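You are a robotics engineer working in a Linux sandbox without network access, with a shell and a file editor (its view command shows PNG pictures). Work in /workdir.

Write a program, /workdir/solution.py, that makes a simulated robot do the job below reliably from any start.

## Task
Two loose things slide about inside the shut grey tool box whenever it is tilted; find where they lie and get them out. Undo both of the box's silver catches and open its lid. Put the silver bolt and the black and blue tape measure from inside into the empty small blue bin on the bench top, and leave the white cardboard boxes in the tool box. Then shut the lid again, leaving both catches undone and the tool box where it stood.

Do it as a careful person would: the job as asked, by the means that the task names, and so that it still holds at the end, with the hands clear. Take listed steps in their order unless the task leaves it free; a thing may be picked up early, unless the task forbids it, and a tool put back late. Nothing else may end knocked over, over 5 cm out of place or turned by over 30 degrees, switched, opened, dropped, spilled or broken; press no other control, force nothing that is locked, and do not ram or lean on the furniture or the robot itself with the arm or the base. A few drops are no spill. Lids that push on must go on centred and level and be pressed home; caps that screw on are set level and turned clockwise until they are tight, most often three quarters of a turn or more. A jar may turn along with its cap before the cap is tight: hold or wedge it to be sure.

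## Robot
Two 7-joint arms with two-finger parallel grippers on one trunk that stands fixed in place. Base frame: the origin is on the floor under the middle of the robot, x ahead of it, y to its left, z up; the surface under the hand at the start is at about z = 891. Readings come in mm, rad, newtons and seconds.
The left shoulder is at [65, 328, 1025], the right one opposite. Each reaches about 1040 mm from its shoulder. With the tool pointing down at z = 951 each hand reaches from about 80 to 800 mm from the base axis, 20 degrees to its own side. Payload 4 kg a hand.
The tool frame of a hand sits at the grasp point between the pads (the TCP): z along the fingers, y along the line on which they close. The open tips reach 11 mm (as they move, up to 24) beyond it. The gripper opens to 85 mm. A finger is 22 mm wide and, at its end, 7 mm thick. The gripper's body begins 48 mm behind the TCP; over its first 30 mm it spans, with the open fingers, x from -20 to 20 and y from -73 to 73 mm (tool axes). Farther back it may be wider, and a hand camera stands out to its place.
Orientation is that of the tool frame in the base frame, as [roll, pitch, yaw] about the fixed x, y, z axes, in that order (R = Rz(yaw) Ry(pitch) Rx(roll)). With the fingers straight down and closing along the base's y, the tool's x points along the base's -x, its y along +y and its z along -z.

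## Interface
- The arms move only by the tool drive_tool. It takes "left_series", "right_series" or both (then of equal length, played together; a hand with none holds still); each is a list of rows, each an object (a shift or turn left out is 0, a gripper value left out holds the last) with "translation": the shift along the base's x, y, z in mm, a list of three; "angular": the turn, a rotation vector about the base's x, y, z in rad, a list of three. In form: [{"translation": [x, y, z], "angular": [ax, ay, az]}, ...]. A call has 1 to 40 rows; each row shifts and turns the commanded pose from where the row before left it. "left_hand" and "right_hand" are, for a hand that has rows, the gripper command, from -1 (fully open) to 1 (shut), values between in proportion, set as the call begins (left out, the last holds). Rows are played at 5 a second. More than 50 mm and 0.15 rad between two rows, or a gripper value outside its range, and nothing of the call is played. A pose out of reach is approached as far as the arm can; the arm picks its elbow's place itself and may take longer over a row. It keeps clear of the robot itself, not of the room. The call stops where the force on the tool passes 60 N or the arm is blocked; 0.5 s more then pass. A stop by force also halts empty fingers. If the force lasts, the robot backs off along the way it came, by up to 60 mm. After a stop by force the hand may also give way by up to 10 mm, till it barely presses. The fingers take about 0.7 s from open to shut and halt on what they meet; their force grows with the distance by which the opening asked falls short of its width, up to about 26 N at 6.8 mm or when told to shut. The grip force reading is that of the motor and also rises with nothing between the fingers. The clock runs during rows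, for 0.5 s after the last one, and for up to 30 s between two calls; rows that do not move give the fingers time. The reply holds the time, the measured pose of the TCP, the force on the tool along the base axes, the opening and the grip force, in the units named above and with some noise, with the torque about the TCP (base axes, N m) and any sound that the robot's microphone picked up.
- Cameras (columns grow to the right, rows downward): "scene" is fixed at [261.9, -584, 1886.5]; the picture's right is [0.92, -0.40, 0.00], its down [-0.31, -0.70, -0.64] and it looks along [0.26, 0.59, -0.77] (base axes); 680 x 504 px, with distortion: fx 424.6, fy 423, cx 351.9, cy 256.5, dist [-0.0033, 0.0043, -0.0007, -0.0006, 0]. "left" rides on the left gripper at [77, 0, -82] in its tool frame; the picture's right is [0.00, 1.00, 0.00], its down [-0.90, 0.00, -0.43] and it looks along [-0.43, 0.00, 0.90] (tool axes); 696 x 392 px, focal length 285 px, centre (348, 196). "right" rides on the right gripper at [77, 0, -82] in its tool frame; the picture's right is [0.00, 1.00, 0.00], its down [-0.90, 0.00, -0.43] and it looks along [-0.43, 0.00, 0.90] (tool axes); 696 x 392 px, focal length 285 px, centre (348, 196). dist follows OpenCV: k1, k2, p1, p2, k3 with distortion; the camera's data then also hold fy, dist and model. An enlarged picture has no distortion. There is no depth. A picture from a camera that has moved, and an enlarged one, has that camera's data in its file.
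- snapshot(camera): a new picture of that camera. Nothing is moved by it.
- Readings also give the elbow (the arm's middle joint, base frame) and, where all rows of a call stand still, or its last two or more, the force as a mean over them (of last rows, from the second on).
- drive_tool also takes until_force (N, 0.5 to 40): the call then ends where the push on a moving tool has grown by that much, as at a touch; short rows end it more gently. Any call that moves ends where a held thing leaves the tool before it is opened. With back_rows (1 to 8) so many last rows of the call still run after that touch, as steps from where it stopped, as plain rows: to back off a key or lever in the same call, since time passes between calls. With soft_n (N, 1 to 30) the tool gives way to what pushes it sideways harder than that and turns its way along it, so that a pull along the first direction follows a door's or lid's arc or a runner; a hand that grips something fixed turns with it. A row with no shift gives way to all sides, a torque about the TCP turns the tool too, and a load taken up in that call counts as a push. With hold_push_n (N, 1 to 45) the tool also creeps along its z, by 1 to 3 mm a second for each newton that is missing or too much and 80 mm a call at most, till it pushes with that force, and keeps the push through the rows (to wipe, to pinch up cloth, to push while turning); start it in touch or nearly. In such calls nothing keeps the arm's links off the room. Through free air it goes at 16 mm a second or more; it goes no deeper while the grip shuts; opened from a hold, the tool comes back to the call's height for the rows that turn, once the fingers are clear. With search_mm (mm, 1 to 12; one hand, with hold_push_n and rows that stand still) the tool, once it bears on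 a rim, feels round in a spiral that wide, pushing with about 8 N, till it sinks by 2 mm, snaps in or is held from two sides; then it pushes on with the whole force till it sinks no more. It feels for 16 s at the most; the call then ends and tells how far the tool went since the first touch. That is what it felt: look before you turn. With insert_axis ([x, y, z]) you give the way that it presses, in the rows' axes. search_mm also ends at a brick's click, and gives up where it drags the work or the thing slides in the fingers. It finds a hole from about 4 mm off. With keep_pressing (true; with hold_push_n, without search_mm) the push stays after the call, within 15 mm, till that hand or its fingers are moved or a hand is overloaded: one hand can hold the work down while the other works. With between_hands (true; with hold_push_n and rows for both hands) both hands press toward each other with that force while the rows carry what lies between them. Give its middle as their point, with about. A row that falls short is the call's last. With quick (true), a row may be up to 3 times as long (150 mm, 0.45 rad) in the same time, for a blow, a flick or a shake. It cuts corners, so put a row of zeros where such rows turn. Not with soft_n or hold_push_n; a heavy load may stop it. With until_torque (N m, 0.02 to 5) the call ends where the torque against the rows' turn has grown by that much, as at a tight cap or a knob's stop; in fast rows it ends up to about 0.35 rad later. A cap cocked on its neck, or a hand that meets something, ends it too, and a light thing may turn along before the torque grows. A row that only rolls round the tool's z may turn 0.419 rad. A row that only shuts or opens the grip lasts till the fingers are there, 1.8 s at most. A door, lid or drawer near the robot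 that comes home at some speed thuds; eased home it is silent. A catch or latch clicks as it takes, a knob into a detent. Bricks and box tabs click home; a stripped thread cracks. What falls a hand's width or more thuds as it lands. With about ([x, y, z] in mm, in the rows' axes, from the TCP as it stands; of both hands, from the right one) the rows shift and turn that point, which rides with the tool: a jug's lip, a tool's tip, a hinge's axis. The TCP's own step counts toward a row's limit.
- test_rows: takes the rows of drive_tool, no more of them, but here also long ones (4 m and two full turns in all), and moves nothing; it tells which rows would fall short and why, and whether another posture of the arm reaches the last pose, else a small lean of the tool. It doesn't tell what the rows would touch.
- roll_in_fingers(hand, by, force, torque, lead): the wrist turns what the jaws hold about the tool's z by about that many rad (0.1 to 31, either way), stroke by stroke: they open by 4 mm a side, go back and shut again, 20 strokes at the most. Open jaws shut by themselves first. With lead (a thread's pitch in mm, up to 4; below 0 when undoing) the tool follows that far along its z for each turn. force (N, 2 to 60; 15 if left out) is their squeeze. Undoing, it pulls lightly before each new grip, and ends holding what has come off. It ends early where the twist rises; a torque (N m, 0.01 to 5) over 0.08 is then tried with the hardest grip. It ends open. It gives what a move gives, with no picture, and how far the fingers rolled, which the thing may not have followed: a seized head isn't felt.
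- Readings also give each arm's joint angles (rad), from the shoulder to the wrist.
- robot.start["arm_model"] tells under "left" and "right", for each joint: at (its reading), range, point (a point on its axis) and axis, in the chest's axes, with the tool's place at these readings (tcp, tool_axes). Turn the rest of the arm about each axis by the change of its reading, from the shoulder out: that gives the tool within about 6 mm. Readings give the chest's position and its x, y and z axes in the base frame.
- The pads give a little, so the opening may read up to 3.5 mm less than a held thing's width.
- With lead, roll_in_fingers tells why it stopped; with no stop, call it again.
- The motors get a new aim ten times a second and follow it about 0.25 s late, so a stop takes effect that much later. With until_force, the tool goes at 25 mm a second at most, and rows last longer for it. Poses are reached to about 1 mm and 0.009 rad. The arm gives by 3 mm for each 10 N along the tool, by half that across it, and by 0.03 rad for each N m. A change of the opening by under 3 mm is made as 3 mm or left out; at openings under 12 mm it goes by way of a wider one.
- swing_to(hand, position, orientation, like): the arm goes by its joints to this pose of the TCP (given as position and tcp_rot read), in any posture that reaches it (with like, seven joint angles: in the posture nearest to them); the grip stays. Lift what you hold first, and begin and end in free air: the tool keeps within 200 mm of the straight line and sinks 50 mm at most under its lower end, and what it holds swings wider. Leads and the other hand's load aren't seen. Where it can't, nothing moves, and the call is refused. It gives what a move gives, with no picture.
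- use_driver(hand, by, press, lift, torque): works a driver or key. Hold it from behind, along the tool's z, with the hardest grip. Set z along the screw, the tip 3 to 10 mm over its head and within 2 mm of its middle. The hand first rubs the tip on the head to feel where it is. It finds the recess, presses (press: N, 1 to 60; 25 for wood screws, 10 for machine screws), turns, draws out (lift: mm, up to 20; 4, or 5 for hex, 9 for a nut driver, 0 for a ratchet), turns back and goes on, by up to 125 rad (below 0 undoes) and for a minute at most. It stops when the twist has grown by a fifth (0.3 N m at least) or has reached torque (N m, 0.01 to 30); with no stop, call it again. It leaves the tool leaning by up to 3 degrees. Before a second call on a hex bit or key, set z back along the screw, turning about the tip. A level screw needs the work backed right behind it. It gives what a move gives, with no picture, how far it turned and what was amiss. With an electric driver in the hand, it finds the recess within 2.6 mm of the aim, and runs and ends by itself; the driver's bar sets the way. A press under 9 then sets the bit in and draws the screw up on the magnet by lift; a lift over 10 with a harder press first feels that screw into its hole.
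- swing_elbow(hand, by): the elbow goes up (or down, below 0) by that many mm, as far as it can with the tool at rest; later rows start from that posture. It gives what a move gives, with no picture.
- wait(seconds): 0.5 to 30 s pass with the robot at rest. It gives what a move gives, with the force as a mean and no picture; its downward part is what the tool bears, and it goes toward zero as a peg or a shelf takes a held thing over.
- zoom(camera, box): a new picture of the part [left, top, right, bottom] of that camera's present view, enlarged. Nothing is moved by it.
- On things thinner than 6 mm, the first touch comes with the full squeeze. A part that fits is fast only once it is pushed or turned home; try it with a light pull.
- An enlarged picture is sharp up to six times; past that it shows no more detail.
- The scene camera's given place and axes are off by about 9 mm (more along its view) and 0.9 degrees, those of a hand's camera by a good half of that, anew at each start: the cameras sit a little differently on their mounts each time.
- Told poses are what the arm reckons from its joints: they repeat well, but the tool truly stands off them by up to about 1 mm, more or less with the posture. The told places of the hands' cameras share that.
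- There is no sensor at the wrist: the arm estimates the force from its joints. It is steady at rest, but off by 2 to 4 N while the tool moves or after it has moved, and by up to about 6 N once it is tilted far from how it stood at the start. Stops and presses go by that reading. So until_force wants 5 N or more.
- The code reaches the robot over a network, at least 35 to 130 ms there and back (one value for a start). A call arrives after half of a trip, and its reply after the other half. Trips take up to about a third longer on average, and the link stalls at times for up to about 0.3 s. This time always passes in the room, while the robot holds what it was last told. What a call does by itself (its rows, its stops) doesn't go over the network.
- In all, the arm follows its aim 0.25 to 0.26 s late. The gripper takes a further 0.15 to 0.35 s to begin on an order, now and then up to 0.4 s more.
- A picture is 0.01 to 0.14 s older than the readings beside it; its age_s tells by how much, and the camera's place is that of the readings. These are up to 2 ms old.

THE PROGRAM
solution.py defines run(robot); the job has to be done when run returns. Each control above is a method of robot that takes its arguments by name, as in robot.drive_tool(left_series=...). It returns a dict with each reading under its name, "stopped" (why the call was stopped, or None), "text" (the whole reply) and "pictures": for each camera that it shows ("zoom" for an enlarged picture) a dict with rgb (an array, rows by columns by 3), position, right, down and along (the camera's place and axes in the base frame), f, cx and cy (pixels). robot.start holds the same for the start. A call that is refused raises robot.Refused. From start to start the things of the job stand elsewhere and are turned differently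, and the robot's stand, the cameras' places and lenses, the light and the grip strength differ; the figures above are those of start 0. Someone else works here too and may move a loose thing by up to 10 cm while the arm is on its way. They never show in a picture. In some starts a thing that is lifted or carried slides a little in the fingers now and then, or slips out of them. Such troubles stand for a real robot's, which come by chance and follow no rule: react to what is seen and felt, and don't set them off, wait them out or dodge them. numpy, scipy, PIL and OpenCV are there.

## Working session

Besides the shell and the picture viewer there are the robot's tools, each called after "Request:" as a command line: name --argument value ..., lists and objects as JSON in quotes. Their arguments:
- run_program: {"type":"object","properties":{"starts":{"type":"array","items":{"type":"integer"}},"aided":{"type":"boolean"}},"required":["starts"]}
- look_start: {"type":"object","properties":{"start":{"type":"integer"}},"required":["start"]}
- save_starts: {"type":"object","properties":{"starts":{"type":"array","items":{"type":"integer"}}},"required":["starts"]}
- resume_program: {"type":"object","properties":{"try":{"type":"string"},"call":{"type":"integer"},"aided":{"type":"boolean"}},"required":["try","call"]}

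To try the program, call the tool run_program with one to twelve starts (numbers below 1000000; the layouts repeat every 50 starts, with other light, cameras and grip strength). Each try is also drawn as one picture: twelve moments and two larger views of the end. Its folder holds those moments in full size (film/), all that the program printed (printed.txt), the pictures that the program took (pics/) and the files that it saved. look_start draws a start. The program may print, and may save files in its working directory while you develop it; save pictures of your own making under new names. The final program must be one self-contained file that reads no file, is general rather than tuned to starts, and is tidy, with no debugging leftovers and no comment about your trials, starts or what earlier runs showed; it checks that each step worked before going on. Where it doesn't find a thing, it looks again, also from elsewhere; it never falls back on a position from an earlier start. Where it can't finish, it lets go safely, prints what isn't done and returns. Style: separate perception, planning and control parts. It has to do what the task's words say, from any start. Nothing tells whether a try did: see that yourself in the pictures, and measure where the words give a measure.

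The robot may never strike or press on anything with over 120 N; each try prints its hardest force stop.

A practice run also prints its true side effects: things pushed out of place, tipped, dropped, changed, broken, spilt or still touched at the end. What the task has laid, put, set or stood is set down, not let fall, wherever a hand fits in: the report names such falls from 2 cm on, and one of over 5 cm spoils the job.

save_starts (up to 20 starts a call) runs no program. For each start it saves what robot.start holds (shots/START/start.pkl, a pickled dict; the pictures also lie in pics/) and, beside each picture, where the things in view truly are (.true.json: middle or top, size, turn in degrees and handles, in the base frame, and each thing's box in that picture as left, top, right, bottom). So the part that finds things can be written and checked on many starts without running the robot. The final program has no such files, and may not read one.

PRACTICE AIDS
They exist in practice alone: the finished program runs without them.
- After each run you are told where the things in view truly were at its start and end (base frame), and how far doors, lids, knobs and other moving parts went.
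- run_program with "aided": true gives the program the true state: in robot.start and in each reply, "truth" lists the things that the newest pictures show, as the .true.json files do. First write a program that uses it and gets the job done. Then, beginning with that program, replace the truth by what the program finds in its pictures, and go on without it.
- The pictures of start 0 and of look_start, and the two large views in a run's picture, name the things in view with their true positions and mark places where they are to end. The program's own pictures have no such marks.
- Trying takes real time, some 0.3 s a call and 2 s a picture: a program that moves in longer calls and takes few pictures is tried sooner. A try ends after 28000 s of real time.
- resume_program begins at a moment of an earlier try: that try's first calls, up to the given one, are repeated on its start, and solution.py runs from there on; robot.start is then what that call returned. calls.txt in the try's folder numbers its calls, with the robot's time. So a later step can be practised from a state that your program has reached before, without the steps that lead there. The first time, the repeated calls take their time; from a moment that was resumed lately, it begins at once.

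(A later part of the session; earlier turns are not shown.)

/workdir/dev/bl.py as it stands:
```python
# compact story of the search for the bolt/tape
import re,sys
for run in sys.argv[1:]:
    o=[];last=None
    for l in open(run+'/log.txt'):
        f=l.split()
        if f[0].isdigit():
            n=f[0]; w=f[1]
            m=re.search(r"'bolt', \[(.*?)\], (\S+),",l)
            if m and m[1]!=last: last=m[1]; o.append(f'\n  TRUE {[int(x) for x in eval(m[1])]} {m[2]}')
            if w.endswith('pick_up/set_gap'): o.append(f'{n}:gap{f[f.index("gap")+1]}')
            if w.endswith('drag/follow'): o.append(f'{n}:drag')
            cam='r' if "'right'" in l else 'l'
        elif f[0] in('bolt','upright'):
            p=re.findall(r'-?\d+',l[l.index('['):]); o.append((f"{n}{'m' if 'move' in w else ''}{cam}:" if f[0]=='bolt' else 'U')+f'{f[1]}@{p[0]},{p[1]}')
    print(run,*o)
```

```bash
cd /workdir && cat src/c_planning.py
```

```text
# ======================================================================================
# Planning
# ======================================================================================

class Reach:
    """What one arm reaches with its elbow up, and with which joint angles (rad)."""

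    STRETCH, FOLD = 0.975, 270.0
    WRIST_BEND = (0.12, 1.96)
    WRIST_ROLL = 2.5
    ACROSS = 1.36                            # the turn toward the other arm that spares the mast
    LINK_ROOM = 72.0                         # kept free around the middle line of each link

    def __init__(self, start, hand):
        model = start["arm_model"][hand]
        points = np.array(model["point"])
        self.shoulder = np.array([*points[0, :2], points[1, 2]]) + start["chest position"]
        self.upper_arm = np.linalg.norm(points[3] - points[1])
        self.forearm = np.linalg.norm(points[5] - points[3])
        self.tool = np.linalg.norm(model["tcp"] - points[5])
        self.sense = -np.sign(model["axis"][0][2])
        self.side = np.sign(self.shoulder[1])

    def stretch(self, pose):
        """The distance from the shoulder to the wrist, as a share of the straight arm."""
        wrist = apply(pose, (0, 0, -self.tool))
        return np.linalg.norm(wrist - self.shoulder) / (self.upper_arm + self.forearm)

    def posture(self, pose):
        a, b = self.upper_arm, self.forearm
        wrist = apply(pose, (0, 0, -self.tool)) - self.shoulder
        span = np.clip(np.linalg.norm(wrist), a - b + 1, a + b - 1)
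        azimuth = np.arctan2(wrist[1], wrist[0])
        shoulder = np.arccos(unit(wrist)[2]) - np.arccos((a * a + span * span - b * b) / (2 * a * span))
        elbow = np.arccos((span * span - a * a - b * b) / (2 * a * b))
        rest = (spin(Z * azimuth) @ spin(Y * (shoulder + elbow)))[:3, :3].T @ pose[:3, :3]
        return np.array([-self.sense * azimuth, shoulder, 0.0, elbow,
                         self.sense * np.arctan2(rest[1, 2], rest[0, 2]),
                         np.arccos(np.clip(rest[2, 2], -1, 1)),
                         self.sense * np.arctan2(-rest[2, 1], rest[2, 0])])

    def strained(self, pose):
        return self.stretch(pose) > self.STRETCH or self.posture(pose)[5] > self.WRIST_BEND[1]

    def reaches(self, pose):
        if not self.FOLD / (self.upper_arm + self.forearm) < self.stretch(pose) <= self.STRETCH:
            return False
        joints = self.posture(pose)
        return (self.WRIST_BEND[0] < joints[5] <= self.WRIST_BEND[1]
                and np.abs(joints[[0, 4, 6]]).max() < self.WRIST_ROLL
                and self.side * self.sense * joints[0] < self.ACROSS)

    def elbow(self, pose):
        swivel, shoulder = self.posture(pose)[:2]
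        upper_arm = spin(-Z * self.sense * swivel) @ spin(Y * shoulder)
        return self.shoulder + apply(upper_arm, self.upper_arm * Z)

    def serves(self, poses, obstacles):
        """Whether the arm reaches all of the poses, with room for its upper arm and forearm."""
        if not all(map(self.reaches, poses)):
            return False
        elbows = [self.elbow(pose) for pose in poses]
        wrists = [apply(pose, (0, 0, -self.tool)) for pose in poses]
        links = np.r_[np.linspace(self.shoulder, elbows, 12), np.linspace(elbows, wrists, 9)[:-2]]
        return all(block.distance(links).min() > self.LINK_ROOM for block in obstacles)

    def eased(self, pose, pivot=None):
        """The pose, leant about the pivot toward the shoulder just as far as the arm needs."""
        if not self.strained(pose):
            return pose
        pivot = place_of(pose) if pivot is None else pivot
        outward = unit(pivot - self.shoulder)
        axis = unit(np.cross(pose[:3, 2], outward))
        low, high = 0.0, np.degrees(np.arccos(pose[:3, 2] @ outward))
        for _ in range(9):
            middle = (low + high) / 2
            if self.strained(about(pivot, turn(axis, middle)) @ pose):
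                low = middle
            else:
                high = middle
        return about(pivot, turn(axis, high)) @ pose

    def heading_to(self, point):
        return np.degrees(np.arctan2(*(point - self.shoulder)[1::-1]))

    def span_to(self, point):
        return np.linalg.norm((point - self.shoulder)[:2])

    def perch(self, heading):
        """A pose high above the bench and close to the shoulder, from which the camera looks down."""
        return shift(*self.shoulder) @ turn(Z, heading) @ shift(320, 0, 330) @ pointing(0, 31)

    def perch_toward(self, point):
        return self.perch(np.clip(self.heading_to(point), -45, 45))

    def lookout(self, heading):
        """A pose above the perch, from which the camera sees the far part of the bench."""
        return shift(*self.shoulder) @ turn(Z, heading) @ shift(400, 0, 500) @ pointing(0, 58)

    def parking(self):
        """The perch that leaves most room to the other arm."""
        return self.perch(65 * self.side)

    def viewpoint(self, target, distance, attitude):
        """A pose in which the camera sees the target, above the finger tips in its picture."""
        sight = apply(turn(Y, -14), (0, 0, distance))
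        pose = shift(*target) @ attitude @ shift(*-(CAMERA_PLACE + sight))
        return self.eased(pose, target)


def clearances(spheres, poses, obstacles):
    """The least distance between each obstacle and the spheres, carried through the poses."""
    centres, radii = spheres
    points = np.stack([apply(pose, centres) for pose in poses])
    return np.array([(block.distance(points) - radii).min() for block in obstacles])


def keeps_clear(spheres, path, obstacles, margin):
    """Whether the path keeps the margin from each obstacle, or as much of it as its ends do."""
    wanted = np.minimum(margin, clearances(spheres, [path[0], path[-1]], obstacles) - 3.0)
    return np.all(clearances(spheres, path, obstacles) > wanted)


def lowest(spheres, pose):
    centres, radii = spheres
    return (apply(pose, centres)[:, 2] - radii).min()


def laden(gap, grasp):
    """The spheres of a hand, together with those of what it holds in the grasp, if there is one."""
    centres, radii = hand_spheres(gap)
    if grasp is None:
        return centres, radii
    more_centres, more_radii = grasp.load.spheres()
    return np.r_[centres, more_centres], np.r_[radii, more_radii]


def backed_off(pose, by=45.0):
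    return pose @ shift(z=-by)


def raised(spheres, pose, lift=0.0):
    """The pose, raised till even a load that has slid to the finger tips passes over the small
    bin, and by the lift beyond that."""
    return shift(z=max(0.0, BENCH_TOP + Bin.HEIGHT + 62 + lift - lowest(spheres, pose))) @ pose


def crossing(reach, start, end, bend):
    """The way between two high poses, bent to its left by so much. The camera of the hand passes
    by the far side, since the wrist cannot turn it through the near side."""
    middle = subdivide([start, end], np.inf, apart(start, end)[1] / 1.9 + 1e-3)[0]
    middle[:3, 3] = (place_of(start) + place_of(end)) / 2
    rolls = [(heading_of(pose) - reach.heading_to(place_of(pose)) + 180) % 360 - 180
             for pose in (start, middle, end)]
    if abs(rolls[1] - (rolls[0] + rolls[2]) / 2) > 90:
        heading = reach.heading_to(place_of(middle)) + (rolls[0] + rolls[2]) / 2
        middle = shift(*place_of(middle)) @ pointing(heading, 15)
    poses = [start] + subdivide([start, middle, end], 30, 6)
    left = unit(np.cross(Z, place_of(end) - place_of(start) + 1e-6))
    return [reach.eased(shift(*left * bend * np.sin(phase)) @ pose)
            for pose, phase in zip(poses, np.linspace(0, np.pi, len(poses)))]


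def plan_route(reach, start, goal, spheres, obstacles):
    """A clear path within reach: straight up, across and straight down. Or None. From under
    something, the hand first backs out."""
    for back in (0, 40, 80, 140):
        outset = backed_off(start, back)
        rise = subdivide([start, outset, raised(spheres, outset)], 30, 6)
        if keeps_clear(spheres, [start] + [reach.eased(pose) for pose in rise], obstacles, 7.0):
            break
    for lift, bend in itertools.product((0, -20, -40, 80, 170), (0, 45, -45, 110, -110, 220, -220)):
        ends = [raised(spheres, pose, lift) for pose in (outset, goal)]
        up = subdivide([start] + [outset] * (back > 0) + [ends[0]], 30, 6)[:-1]
        across = crossing(reach, *ends, bend)
        down = subdivide([ends[1], goal], 30, 6)[:-1]
        path = [*map(reach.eased, up), *across, *map(reach.eased, down), goal]
        if (reach.serves(path[1:], obstacles) and keeps_clear(spheres, across, obstacles, 18.0)
                and keeps_clear(spheres, [start] + path, obstacles, 7.0)):
            return path
    return None


def split_at_descent(path):
    """The path up to where it finally comes down among the things on the bench, and the rest."""
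    heights, count = [pose[2, 3] - BENCH_TOP for pose in path], len(path)
    while count > 1 and heights[count - 1] < min(heights[count - 2] - 5, ToolBox.TOP + 50):
        count -= 1
    return path[:count], path[count:]


def plan_way_out(reach, box, start, spheres, obstacles):
    """The route straight out over the front of the tool box, or None. Nothing is carried over
    the cardboard boxes, since it would be hard to get at if it fell among them."""
    x = place_of(inverse(box.frame) @ start)[0]
    outside = shift(*-box.frame[:3, 0] * (x + box.DEPTH + 72)) @ start
    return plan_route(reach, start, reach.eased(raised(spheres, outside)), spheres, obstacles)


def plan_view(reach, target, distance, heading, pitch, obstacles, slant=shift()):
    """A free pose within reach that looks at the target much as asked. Or None."""
    spheres = hand_spheres(FULL_GAP)
    roll = (heading - reach.heading_to(target) + 180) % 360 - 180
    for unroll, farther, tilt in itertools.product((0, 0.3, 0.6, 1), (0, 50, 110), (0, -12, 12, -24)):
        attitude = slant @ pointing(heading - unroll * roll, pitch + tilt)
        pose = reach.viewpoint(target, distance + farther, attitude)
        if (reach.serves([pose], obstacles) and abs(reach.posture(pose)[6]) < 2.1
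                and clearances(spheres, [pose], obstacles).min() > 20):
            return pose
    return None


def plan_close_view(reach, place, heading, obstacles, present):
    """A pose that looks down on the place, as steeply as it can past what overhangs it, and from
    elsewhere than the present pose. Or None."""
    def merit(pose):
        eye = apply(pose, CAMERA_PLACE)
        unseen = np.mean([hidden(around, eye, obstacles, margin) for margin in (2, 6, 12)])
        is_new = np.linalg.norm(eye - apply(present, CAMERA_PLACE)) > 50
        return 0.4 * is_new - unseen - np.linalg.norm(eye - place - 280 * Z) / 1000

    around = np.array([apply(turn(Z, way), (18, 0, 8)) for way in range(0, 360, 20)]) + place
    slants = [turn(apply(turn(Z, way), X), angle) for angle in (15, 30) for way in range(0, 360, 45)]
    poses = [plan_view(reach, place, 280, heading, 14, obstacles, slant) for slant in [shift()] + slants]
    return max((pose for pose in poses if pose is not None), key=merit, default=None)


def pinch_pose(box, point, width, pitch, outward=0.0):
    """The pose in which the ends of the pads hold a part on the front of the box by its sides."""
    tool = pointing(heading_of(box.frame), pitch)
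    return shift(*point) @ tool @ shift(-outward, 0, 6.0 - tip_length(width))


def plan_catch(reach, box, side, start):
    """The arc of a hand that pinches a catch above its keeper and folds it down. Or None."""
    angles = np.linspace(start, box.CATCH_OPEN, 17)
    for pitch in (24, 16, 32, 8):
        arc = [pinch_pose(box, apply(box.catch_frame(side, angle), box.CATCH_GRIP),
                          box.CATCH_WIDTH, pitch + angle / 12, outward=5.0) for angle in angles]
        if reaches_arc(reach, arc):
            return arc
    return None


def plan_lid(reach, box, end):
    """The arc of a hand that pinches the tab of the lid, or None. The tab turns between the pads,
    and rolls along them by some millimetres as it does."""
    def pose_at(angle, pitches):
        roll = np.interp(angle, (0, box.LID_STOP), (2.6, -3.0))
        point = apply(box.lid_frame(angle), box.TAB_GRIP + roll * Z)
        return pinch_pose(box, point, box.TAB_WIDTH, np.interp(angle, (0, box.LID_OPEN), pitches))

    angles = np.linspace(box.lid_angle, end, int(abs(end - box.lid_angle) / 3) + 2)
    for pitches in itertools.product((38, 30, 46), (38, 46, 54, 62)):
        arc = [pose_at(angle, pitches) for angle in angles]
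        if reaches_arc(reach, arc):
            return arc
    return None


def reaches_arc(reach, arc):
    return all(map(reach.reaches, [backed_off(arc[0])] + arc + [backed_off(arc[-1])]))


@dataclass
class Hold:
    """Where the pads take a thing: turned from its axis, and off its middle along that axis."""
    askew: float
    offset: float
    width: float                             # between the pads, once they have shut
    tips: tuple                              # least and greatest height of the tips over the ground
    cost: float
    limit: float = -np.inf                   # how far back along the axis the pads may come
    swing: float = 0.0                       # how far the thing turns as they shut


@dataclass
class Grasp:
    """A way to take a thing: the pose, the one to come from, and the gap to come in with."""
    name: str
    pose: np.ndarray
    above: np.ndarray
    opening: float
    width: float
    load: Block                              # the thing in the tool frame, once it is held
    cost: float


def holds_for(name, thing):
    """Ways to hold the thing, best first. The bolt is light, and turns into line when the pads
    shut on its shank askew; they keep off its head, on which they would ride up."""
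    length, width, height = 2 * thing.half
    if name == TAPE:
        tips = max(3.0, height / 2 - 16), height / 2 - 4
        return [Hold(0, 0, width, tips, 0), Hold(90, 0, length, tips, 25)]
    if thing.half is BOLT_UPRIGHT:
        return [Hold(askew, 0, BOLT_SHANK, (height - 26, height - 20), 0) for askew in range(0, 180, 30)]
    holds = [Hold(askew, offset, BOLT_SHANK, (1.5, 4.6), (abs(askew) + abs(offset)) / 2,
                  limit=BOLT_HEAD + 8.5, swing=askew)
             for askew in range(-60, 61, 20) for offset in (0, -5, 6, 12)]
    return sorted(holds, key=lambda hold: hold.cost) + [Hold(90, 0, length, (1.5, 4.6), 35)]


def grasps_for(reach, name, thing, hold, obstacles):
    """The grasps with that hold which the arm reaches and which leave room for the hand."""
    ground = place_of(thing.pose)[2] - thing.half[2]
    spot = shift(*apply(thing.pose, (hold.offset, 0, 0))[:2], ground + hold.tips[0] + 5)
    lined_up = about(place_of(spot), turn(Z, hold.swing)) @ thing.pose
    shut, tip = hand_spheres(hold.width), tip_length(hold.width)
    corners = [(-PAD_HALF_WIDTH, 0, tip), (PAD_HALF_WIDTH, 0, tip)]
    for spare, flip in itertools.product((32, 16), (0, 180)):
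        opening = min(FULL_GAP, hold.width + spare + 0.6 * abs(hold.swing))
        wide = hand_spheres(opening)
        for pitch, lean in itertools.product(range(-40, 51, 10), range(-20, 21, 10)):
            tool = pointing(heading_of(thing.pose) + hold.askew + flip, pitch, lean)
            pose = spot @ tool @ shift(np.clip(0.3 * pitch, -6, 6), 0, -tip)
            height = min(lowest(part, pose) for part in (shut, wide, (corners, 0))) - ground
            pose = pose @ shift(z=(hold.tips[0] - height) / pose[2, 2])
            if (lowest((corners, 0), pose) > ground + hold.tips[1] or not reach.reaches(pose)
                    or apply(inverse(lined_up) @ pose, corners)[:, 0].min() < hold.limit):
                continue
            above = reach.eased(backed_off(pose, 75))
            way = [above, backed_off(pose, 35), pose]
            room = clearances(wide, way, obstacles).min()
            if room > 2 and clearances(wide, way, [thing]).min() > 0.5 and reach.serves(way, obstacles):
                cost = (hold.cost + abs(pitch) / 5 + abs(lean) + (32 - spare) / 2
                        + 2 * max(0, 10 - room) + 2 * abs(reach.posture(pose)[6]))
                load = Block(inverse(pose) @ lined_up, thing.half)
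                yield Grasp(name, pose, above, opening, hold.width, load, cost)


def plan_grasps(reach, world, name):
    """The best grasps of the thing with that arm."""
    thing, obstacles, grasps = world.things[name], world.obstacles(but=name), []
    for hold in holds_for(name, thing):
        if sum(grasp.cost < hold.cost + 15 for grasp in grasps) < 4:
            grasps += [grasp for grasp in grasps_for(reach, name, thing, hold, obstacles)
                       if world.is_untried(grasp.pose)]
    return sorted(grasps, key=lambda grasp: grasp.cost)[:8]


def plan_lift(reach, grasp, obstacles):
    """Where to lift a thing to: straight up or back along the tool, whichever leaves more room."""
    def room(pose):
        way = subdivide([grasp.pose, pose], 15, 5)
        return min(20, clearances(laden(grasp.width, grasp), way, obstacles).min())

    poses = subdivide([grasp.above, reach.eased(shift(z=70) @ grasp.pose)], 15, 5)
    return max([grasp.above, *filter(reach.reaches, poses)], key=room)


def release_gap(grasp):
    return min(FULL_GAP, grasp.width + 16)


def way_down(reach, pose):
    """From above the rim of the bin to just past the pose, so that what is held is sure to bear."""
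    return [reach.eased(shift(z=lift) @ pose) for lift in (168, 135, 105, 75, 45, 15, -3)]


def plan_set_down(reach, grasp, spots, obstacles):
    """The best pose in which to set the held thing down on one of the spots, or None; and its cost."""
    spheres = laden(release_gap(grasp), grasp)
    best, best_cost = None, np.inf
    for tip, (spot, spot_cost) in itertools.product((0, -8, 8, -16, 16, -24, 24), spots):
        rest = spot @ inverse(grasp.load.pose)
        pose = about(place_of(spot), turn(rest[:3, 1], tip)) @ rest
        pose = shift(z=place_of(spot)[2] - lowest(spheres, pose)) @ pose
        cost = spot_cost + abs(tip) + 100 * max(0, reach.stretch(pose) - 0.92)
        if cost >= best_cost or not reach.reaches(pose):
            continue
        room = clearances(spheres, [pose], obstacles).min()
        cost += 2 * max(0, 16 - room) + 2 * reach.posture(pose)[6] ** 2
        if room > 7 and cost < best_cost:
            way = way_down(reach, pose)
            if reach.serves(way, obstacles) and clearances(spheres, way, obstacles).min() > 7:
                best, best_cost = pose, cost
    return best, best_cost


def spots_in(small_bin):
    """Places on the floor of the bin, with costs that keep the middle free for as long as possible."""
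    return [(small_bin.frame @ planar(0, y, heading + askew, small_bin.FLOOR),
             abs(abs(y) - 45) / 10 + abs(askew) / 10)
            for y in (-45, 45, -60, 60, -30, 30, -15, 15, 0, -75, 75)
            for heading in (90, -90) for askew in (0, -20, 20, 90)]


def spots_between(world):
    """The roomiest places on the bench between the tool box and the bin, with costs. There a
    thing can change hands."""
    corners = np.concatenate([block.corners() for block in world.box.walls() + world.bin.blocks()])
    between = cv2.convexHull(np.float32(corners[:, :2]))
    grid = apply(world.box.frame, list(itertools.product(range(-400, 0, 20), range(-500, 500, 20), [40])))
    points = np.array([point for point in grid if world.ground(point) == BENCH_TOP])
    room = np.min([block.distance(points) for block in world.fixtures()]
                  + [[15 + cv2.pointPolygonTest(between, point[:2], True) for point in points]], axis=0)
    return [(planar(*points[i, :2], heading_of(world.box.frame) + heading, BENCH_TOP), 30 - room[i] / 4)
            for i in np.argsort(-room)[:10] for heading in range(0, 360, 45)]


def places_to_search(world, last):
    """Where to look for a thing: at its last place, then all over the work place, near ones first."""
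    places = [apply(world.box.frame, (x, y, 0)) for x, y in (
        (0, 0), (-65, -130), (-65, 130), (60, -130), (60, 130), (-115, -110), (-115, 0), (-115, 110),
        (-200, -190), (-200, 0), (-200, 190), (-60, -290), (110, -290), (0, 290))]
    places += [apply(world.bin.frame, (x, y, 0)) for x, y in (
        (0, -50), (0, 50), (0, -240), (0, 240), *itertools.product((-160, 160), (-110, 110)))]
    places = [place for place in places if world.box.off_limits().distance(place) > 0]
    return [last] + sorted(places, key=lambda place: np.linalg.norm(place - last))


@dataclass
class Transfer:
    """An arm takes a thing to the bin, or to a spot on the bench from where it can be taken on."""
    reach: Reach
    grasp: Grasp
    to_bin: bool

    @property
    def pose(self):
        return self.grasp.pose


def plan_transfer(reaches, world, name):
    """The best transfer of the thing by one of the arms, rather by the first. Or None."""
    obstacles = world.obstacles(but=name)
    grasps = [(grasp.cost + 8 * rank, grasp, reach) for rank, reach in enumerate(reaches)
              for grasp in plan_grasps(reach, world, name)]
    grasps.sort(key=lambda option: option[0])
    best, best_cost = None, np.inf
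    stopover = 45 if world.box.holds(place_of(world.things[name].pose)) else 500
    for to_bin, spots, detour in ((True, spots_in(world.bin), 0), (False, spots_between(world), stopover)):
        for grasp_cost, grasp, reach in grasps:
            if grasp_cost + detour >= best_cost:
                break
            goal, goal_cost = plan_set_down(reach, grasp, spots, obstacles)
            cost = grasp_cost + goal_cost + detour
            if cost < best_cost and apart(goal, grasp.pose)[0] > 30:
                lifted = plan_lift(reach, grasp, obstacles)
                if plan_route(reach, lifted, goal, laden(grasp.width, grasp), obstacles):
                    best, best_cost = Transfer(reach, grasp, to_bin), cost
    return best


@dataclass
class Drag:
    """Shut fingers press on a thing that lies in a tight place, and slide it into the open."""
    reach: Reach
    pose: np.ndarray
    slide: np.ndarray

    def path(self):
        end = shift(*self.slide) @ self.pose
        return [self.reach.eased(backed_off(self.pose, 75)), self.pose, end,
                self.reach.eased(backed_off(end, 75))]


def slides_for(thing, obstacles):
    """The level shifts that the thing is free to make, by how much room they leave around it."""
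    def merit(slide):
        column = place_of(thing.pose) + slide + np.outer((0, 50, 100), Z)
        room = min(70, *(block.distance(column).min() for block in obstacles))
        return room - np.linalg.norm(slide) / 12

    def is_free(slide):
        way = [shift(*slide * part) for part in np.linspace(0, 1, 25)]
        return np.all(clearances(thing.spheres(), way, obstacles) > least)

    least = np.minimum(0, clearances(thing.spheres(), [shift()], obstacles)) - 2
    slides = [apply(turn(Z, way), length * X) for length in (50, 90, 130) for way in range(0, 360, 10)]
    return sorted(filter(is_free, slides), key=merit, reverse=True)


def touches_for(thing, heading):
    """The poses in which shut fingers touch the top of the thing, the most upright ones first."""
    reach = np.minimum(19, thing.half - 9.5) * (X + Y)
    offsets = sorted({tuple(reach * way) for way in (0 * X, X, -X, Y, -Y)}, key=np.linalg.norm)
    tilts = sorted(itertools.product(range(-40, 41, 10), repeat=2), key=lambda tilt: np.abs(tilt).sum())
    for tilt, offset, roll in itertools.product(tilts, offsets, sorted(range(-180, 180, 30), key=abs)):
        top = apply(thing.pose, thing.half * Z + offset)
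        yield shift(*top) @ pointing(heading + roll, *tilt) @ shift(z=-tip_length(0))


def plan_drag(reaches, world, name):
    """A drag of the thing by one of the arms, rather by the first. Or None."""
    def is_possible(drag):
        if not drag.reach.reaches(drag.pose) or clearances(hand, [drag.pose], obstacles).min() < 2:
            return False
        path = drag.path()
        return (drag.reach.serves(path, obstacles)
                and clearances(hand, path[:1] + subdivide(path, 15, 5), obstacles).min() > 2
                and all(plan_route(drag.reach, drag.reach.perch(0), end, hand, obstacles)
                        for end in (path[0], path[-1])))

    thing, obstacles, hand = world.things[name], world.obstacles(but=name), hand_spheres(0)
    touches = (Drag(reach, pose, 0 * X) for pose in touches_for(thing, heading_of(world.box.frame))
               if world.is_untried(pose) for reach in reaches)
    touches = list(itertools.islice(filter(is_possible, touches), 12))
    slides = slides_for(thing, obstacles + [world.box.off_limits()])[:40]
    return next(filter(is_possible, (replace(touch, slide=slide) for slide in slides
                                     for touch in touches)), None)
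```

```bash
cd /workdir && python3 dev/bl.py runs/032_start661 | cut -c1-220 | head -70; cat runs/032_start661/printed.txt | tail -15; cat dev/x_push.py
```

```text
runs/032_start661 
  TRUE [600, 200, 904] -90.0 63l:0.86@601,203 67ml:1.21@600,203 68:gap42.1 72ml:1.09@601,202 74:gap9.7 
  TRUE [452, -204, 900] -32.0 96l:1.32@453,-204 100l:1.18@451,-204 104ml:1.12@455,-205 109:drag 110:drag 111:drag 
  TRUE [450, -207, 900] -31.0 118l:1.23@454,-206 122ml:1.22@452,-206 127:drag 128:drag 129:drag 
  TRUE [452, -205, 899] -22.0 136l:1.23@456,-206 140ml:1.19@454,-206 145:drag 146:drag 147:drag 
  TRUE [451, -209, 899] -25.0 154l:1.2@454,-211 161mr:1.08@451,-210 166:drag 167:drag 168:drag 
  TRUE [447, -215, 899] -19.0 176r:0.96@448,-214 180mr:0.37@384,-329 187r:0.47@349,-329 191r:0.64@384,-335 195r:0.66@445,-213 199mr:0.47@353,-329 206r:0.5@351,-327 210r:0.66@344,-324 214r:0.74@445,-213 218mr:0.48@350,-32
While trying to put the bolt into the bin: injected push of the bolt.
While trying to put the bolt into the bin: the bolt is not where it was.
While trying to put the bolt into the bin: the bolt is not where it was.
While trying to put the bolt into the bin: the bolt is not where it was.
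While trying to put the bolt into the bin: the bolt is not where it was.
While trying to put the bolt into the bin: the bolt is not where it was.
While trying to put the bolt into the bin: the bolt is not where it was.
While trying to put the bolt into the bin: the bolt is not where it was.
While trying to put the bolt into the bin: the bolt is not where it was.
While trying to put the bolt into the bin: the bolt is not where it was.
Stopped: the bolt is not where it was. Not done: put the bolt into the bin.


# ---------------- development only: lays the bolt down and pushes it against a wall ----------------
_plain_set_down = Job.set_down
_state = {}
def _put(self, arm, to_bin):
    if _state or arm.grasp.name != BOLT: return _plain_set_down(self, arm, to_bin)
    _state[0] = 1; w = self.world
    rng = np.random.default_rng(int(np.sum(self.robot.start['pictures']['left']['rgb'])))
    far = apply(inverse(w.box.frame), place_of(w.bin.frame))[1] < -470
    if not far:
        F = w.box.frame @ shift(-105, rng.choice([-50, -20, -165, -160]), 0)
    else:
        F = w.bin.frame @ turn(Z, -90 if w.bin.frame[1, 1] > 0 else 90) @ shift(-130)
    g = arm.grasp; ob = w.obstacles(but=BOLT)
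    goal, _ = plan_set_down(arm.reach, g, [(F @ planar(-x, 0, h), x / 10) for x in (80, 100, 120) for h in (90, -90)], ob)
    if goal is None: return _plain_set_down(self, arm, to_bin)
    way = way_down(arm.reach, goal); self.travel(arm, way[0], way[1:]); arm.follow(way[1:], until_force=8); self.release(arm)
    x = apply(inverse(F), place_of(w.things[BOLT].pose))[0]
    arm.follow([way[0]]); arm.set_gap(0)
    P = lambda x, z: F @ shift(x, 0, z) @ pointing(90 if far else -90, 0, 40 if far else -40) @ shift(z=-tip_length(0))
    Q = lambda x, z: F @ shift(x, 0, z) @ pointing(0, 45) @ shift(z=-tip_length(0))
    self.travel(arm, Q(x - 25, 40)); arm.follow([Q(x - 25, 10)], until_force=8); arm.follow([Q(-10, 10)], until_force=6)
    arm.follow([backed_off(arm.aim, 80)])
    note('INJECT', 'bolt', 0, 0, place_of(F).round())
    raise Trouble('injected push of the bolt')
Job.set_down = _put
_steps = Job.steps
Job.steps = lambda self: [replace(s, can_wait=False) for s in _steps(self)[:5]]
```

```bash
cd /workdir && python3 dev/bl.py runs/032_start661 | tail -1 | fold -w 200 | head -12; grep -n "drag/follow" runs/032_start661/log.txt | cut -c1-200
```

```text
  TRUE [447, -215, 899] -19.0 176r:0.96@448,-214 180mr:0.37@384,-329 187r:0.47@349,-329 191r:0.64@384,-335 195r:0.66@445,-213 199mr:0.47@353,-329 206r:0.5@351,-327 210r:0.66@344,-324 214r:0.74@445,-21
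3 218mr:0.48@350,-328 225r:0.48@350,-328 U0.41@362,-324 229r:0.64@384,-335 U0.35@406,-350 233r:0.65@445,-213 237mr:0.46@353,-329 U0.39@360,-329 244r:0.5@349,-329 U0.15@478,-306 248r:0.66@344,-323 U0.2
7@379,-290 252r:0.66@445,-213 256mr:0.48@368,-326 U0.14@478,-308 263r:0.49@365,-326 U0.15@478,-306 267r:0.67@344,-324 U0.26@380,-331 271r:0.64@445,-213 275mr:0.49@365,-328 U0.15@401,-328 282r:0.49@348
,-329 U0.13@400,-328 286r:0.63@344,-322 U0.26@379,-290 290r:0.68@445,-213 294mr:0.48@347,-329 U0.15@364,-329 301r:0.49@368,-326 U0.16@400,-328 305r:0.64@345,-321 U0.26@379,-290 310r:0.75@446,-213 314m
r:0.5@367,-326 U0.15@479,-305 321r:0.5@367,-326 U0.17@479,-305 325r:0.66@345,-320 U0.26@379,-290 329r:0.68@445,-213 333mr:0.5@366,-326 U0.16@478,-306 340r:0.48@350,-328 U0.19@365,-329 344r:0.65@345,-3
20 U0.25@380,-330 348r:0.7@446,-213
144:109 carry_out/move/drag/follow l t 239.7 [444.1, -185.7, 924.2] F [-0.1, 1.2, 0.1] gap 0.0 18.9 q [0.68, 0.84, 0.12, 1.21, -0.87, 1.2, -1.26] ["stopped in row 4 (left hand): the force on the tool 
145:110 carry_out/move/drag/follow l t 243.7 [510.6, -131.7, 915.4] F [-4.4, -0.9, 9.1] gap 0.0 18.5 q [0.53, 0.92, 0.13, 1.07, -0.84, 1.33, -1.2] 
146:111 carry_out/move/drag/follow l t 245.0 [537.4, -85.2, 964.8] F [1.6, 0.5, -0.4] gap 0.0 18.4 q [0.46, 0.88, 0.14, 0.99, -0.81, 1.47, -1.24] 
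165:127 carry_out/move/drag/follow l t 297.1 [441.5, -186.2, 926.6] F [0.0, 0.9, 0.0] gap 0.0 18.3 q [0.53, 0.85, -0.13, 1.24, -0.76, 1.11, -0.1] ["stopped in row 4 (left hand): the force on the tool 
166:128 carry_out/move/drag/follow l t 301.0 [496.5, -120.7, 913.0] F [-4.1, -1.0, 8.2] gap 0.0 18.6 q [0.38, 0.9, -0.13, 1.18, -0.73, 1.21, -0.0] 
167:129 carry_out/move/drag/follow l t 302.4 [525.2, -70.8, 960.6] F [-0.1, 0.2, -2.0] gap 0.0 18.4 q [0.3, 0.86, -0.11, 1.1, -0.69, 1.36, -0.04] 
186:145 carry_out/move/drag/follow l t 357.1 [459.5, -197.8, 921.8] F [0.1, 2.5, -0.6] gap 0.0 18.5 q [0.54, 0.91, -0.12, 1.12, -0.74, 1.16, -0.15] ["stopped in row 4 (left hand): the force on the too
187:146 carry_out/move/drag/follow l t 361.0 [524.8, -143.8, 912.9] F [-3.3, -3.9, 7.4] gap 0.0 18.2 q [0.41, 1.0, -0.11, 0.97, -0.71, 1.31, -0.1] 
188:147 carry_out/move/drag/follow l t 362.3 [554.5, -94.4, 960.6] F [-1.0, 1.7, -2.1] gap 0.0 18.5 q [0.34, 0.96, -0.1, 0.88, -0.68, 1.45, -0.13] 
210:166 carry_out/move/drag/follow r t 434.3 [440.1, -184.5, 925.8] F [1.8, 0.6, -1.6] gap 0.0 16.3 q [0.5, 0.85, -0.19, 1.24, 0.41, 1.78, 2.27] ["stopped in row 3 (right hand): the force on the tool 
211:167 carry_out/move/drag/follow r t 438.2 [441.5, -97.4, 913.7] F [1.4, -5.7, 8.5] gap 0.0 15.9 q [0.63, 1.0, -0.2, 0.96, 0.37, 1.94, 2.2] 
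212:168 carry_out/move/drag/follow r t 439.6 [465.9, -49.3, 964.2] F [0.8, 0.4, -1.3] gap 0.0 16.3 q [0.69, 0.95, -0.21, 0.8, 0.41, 1.98, 2.23] 
```

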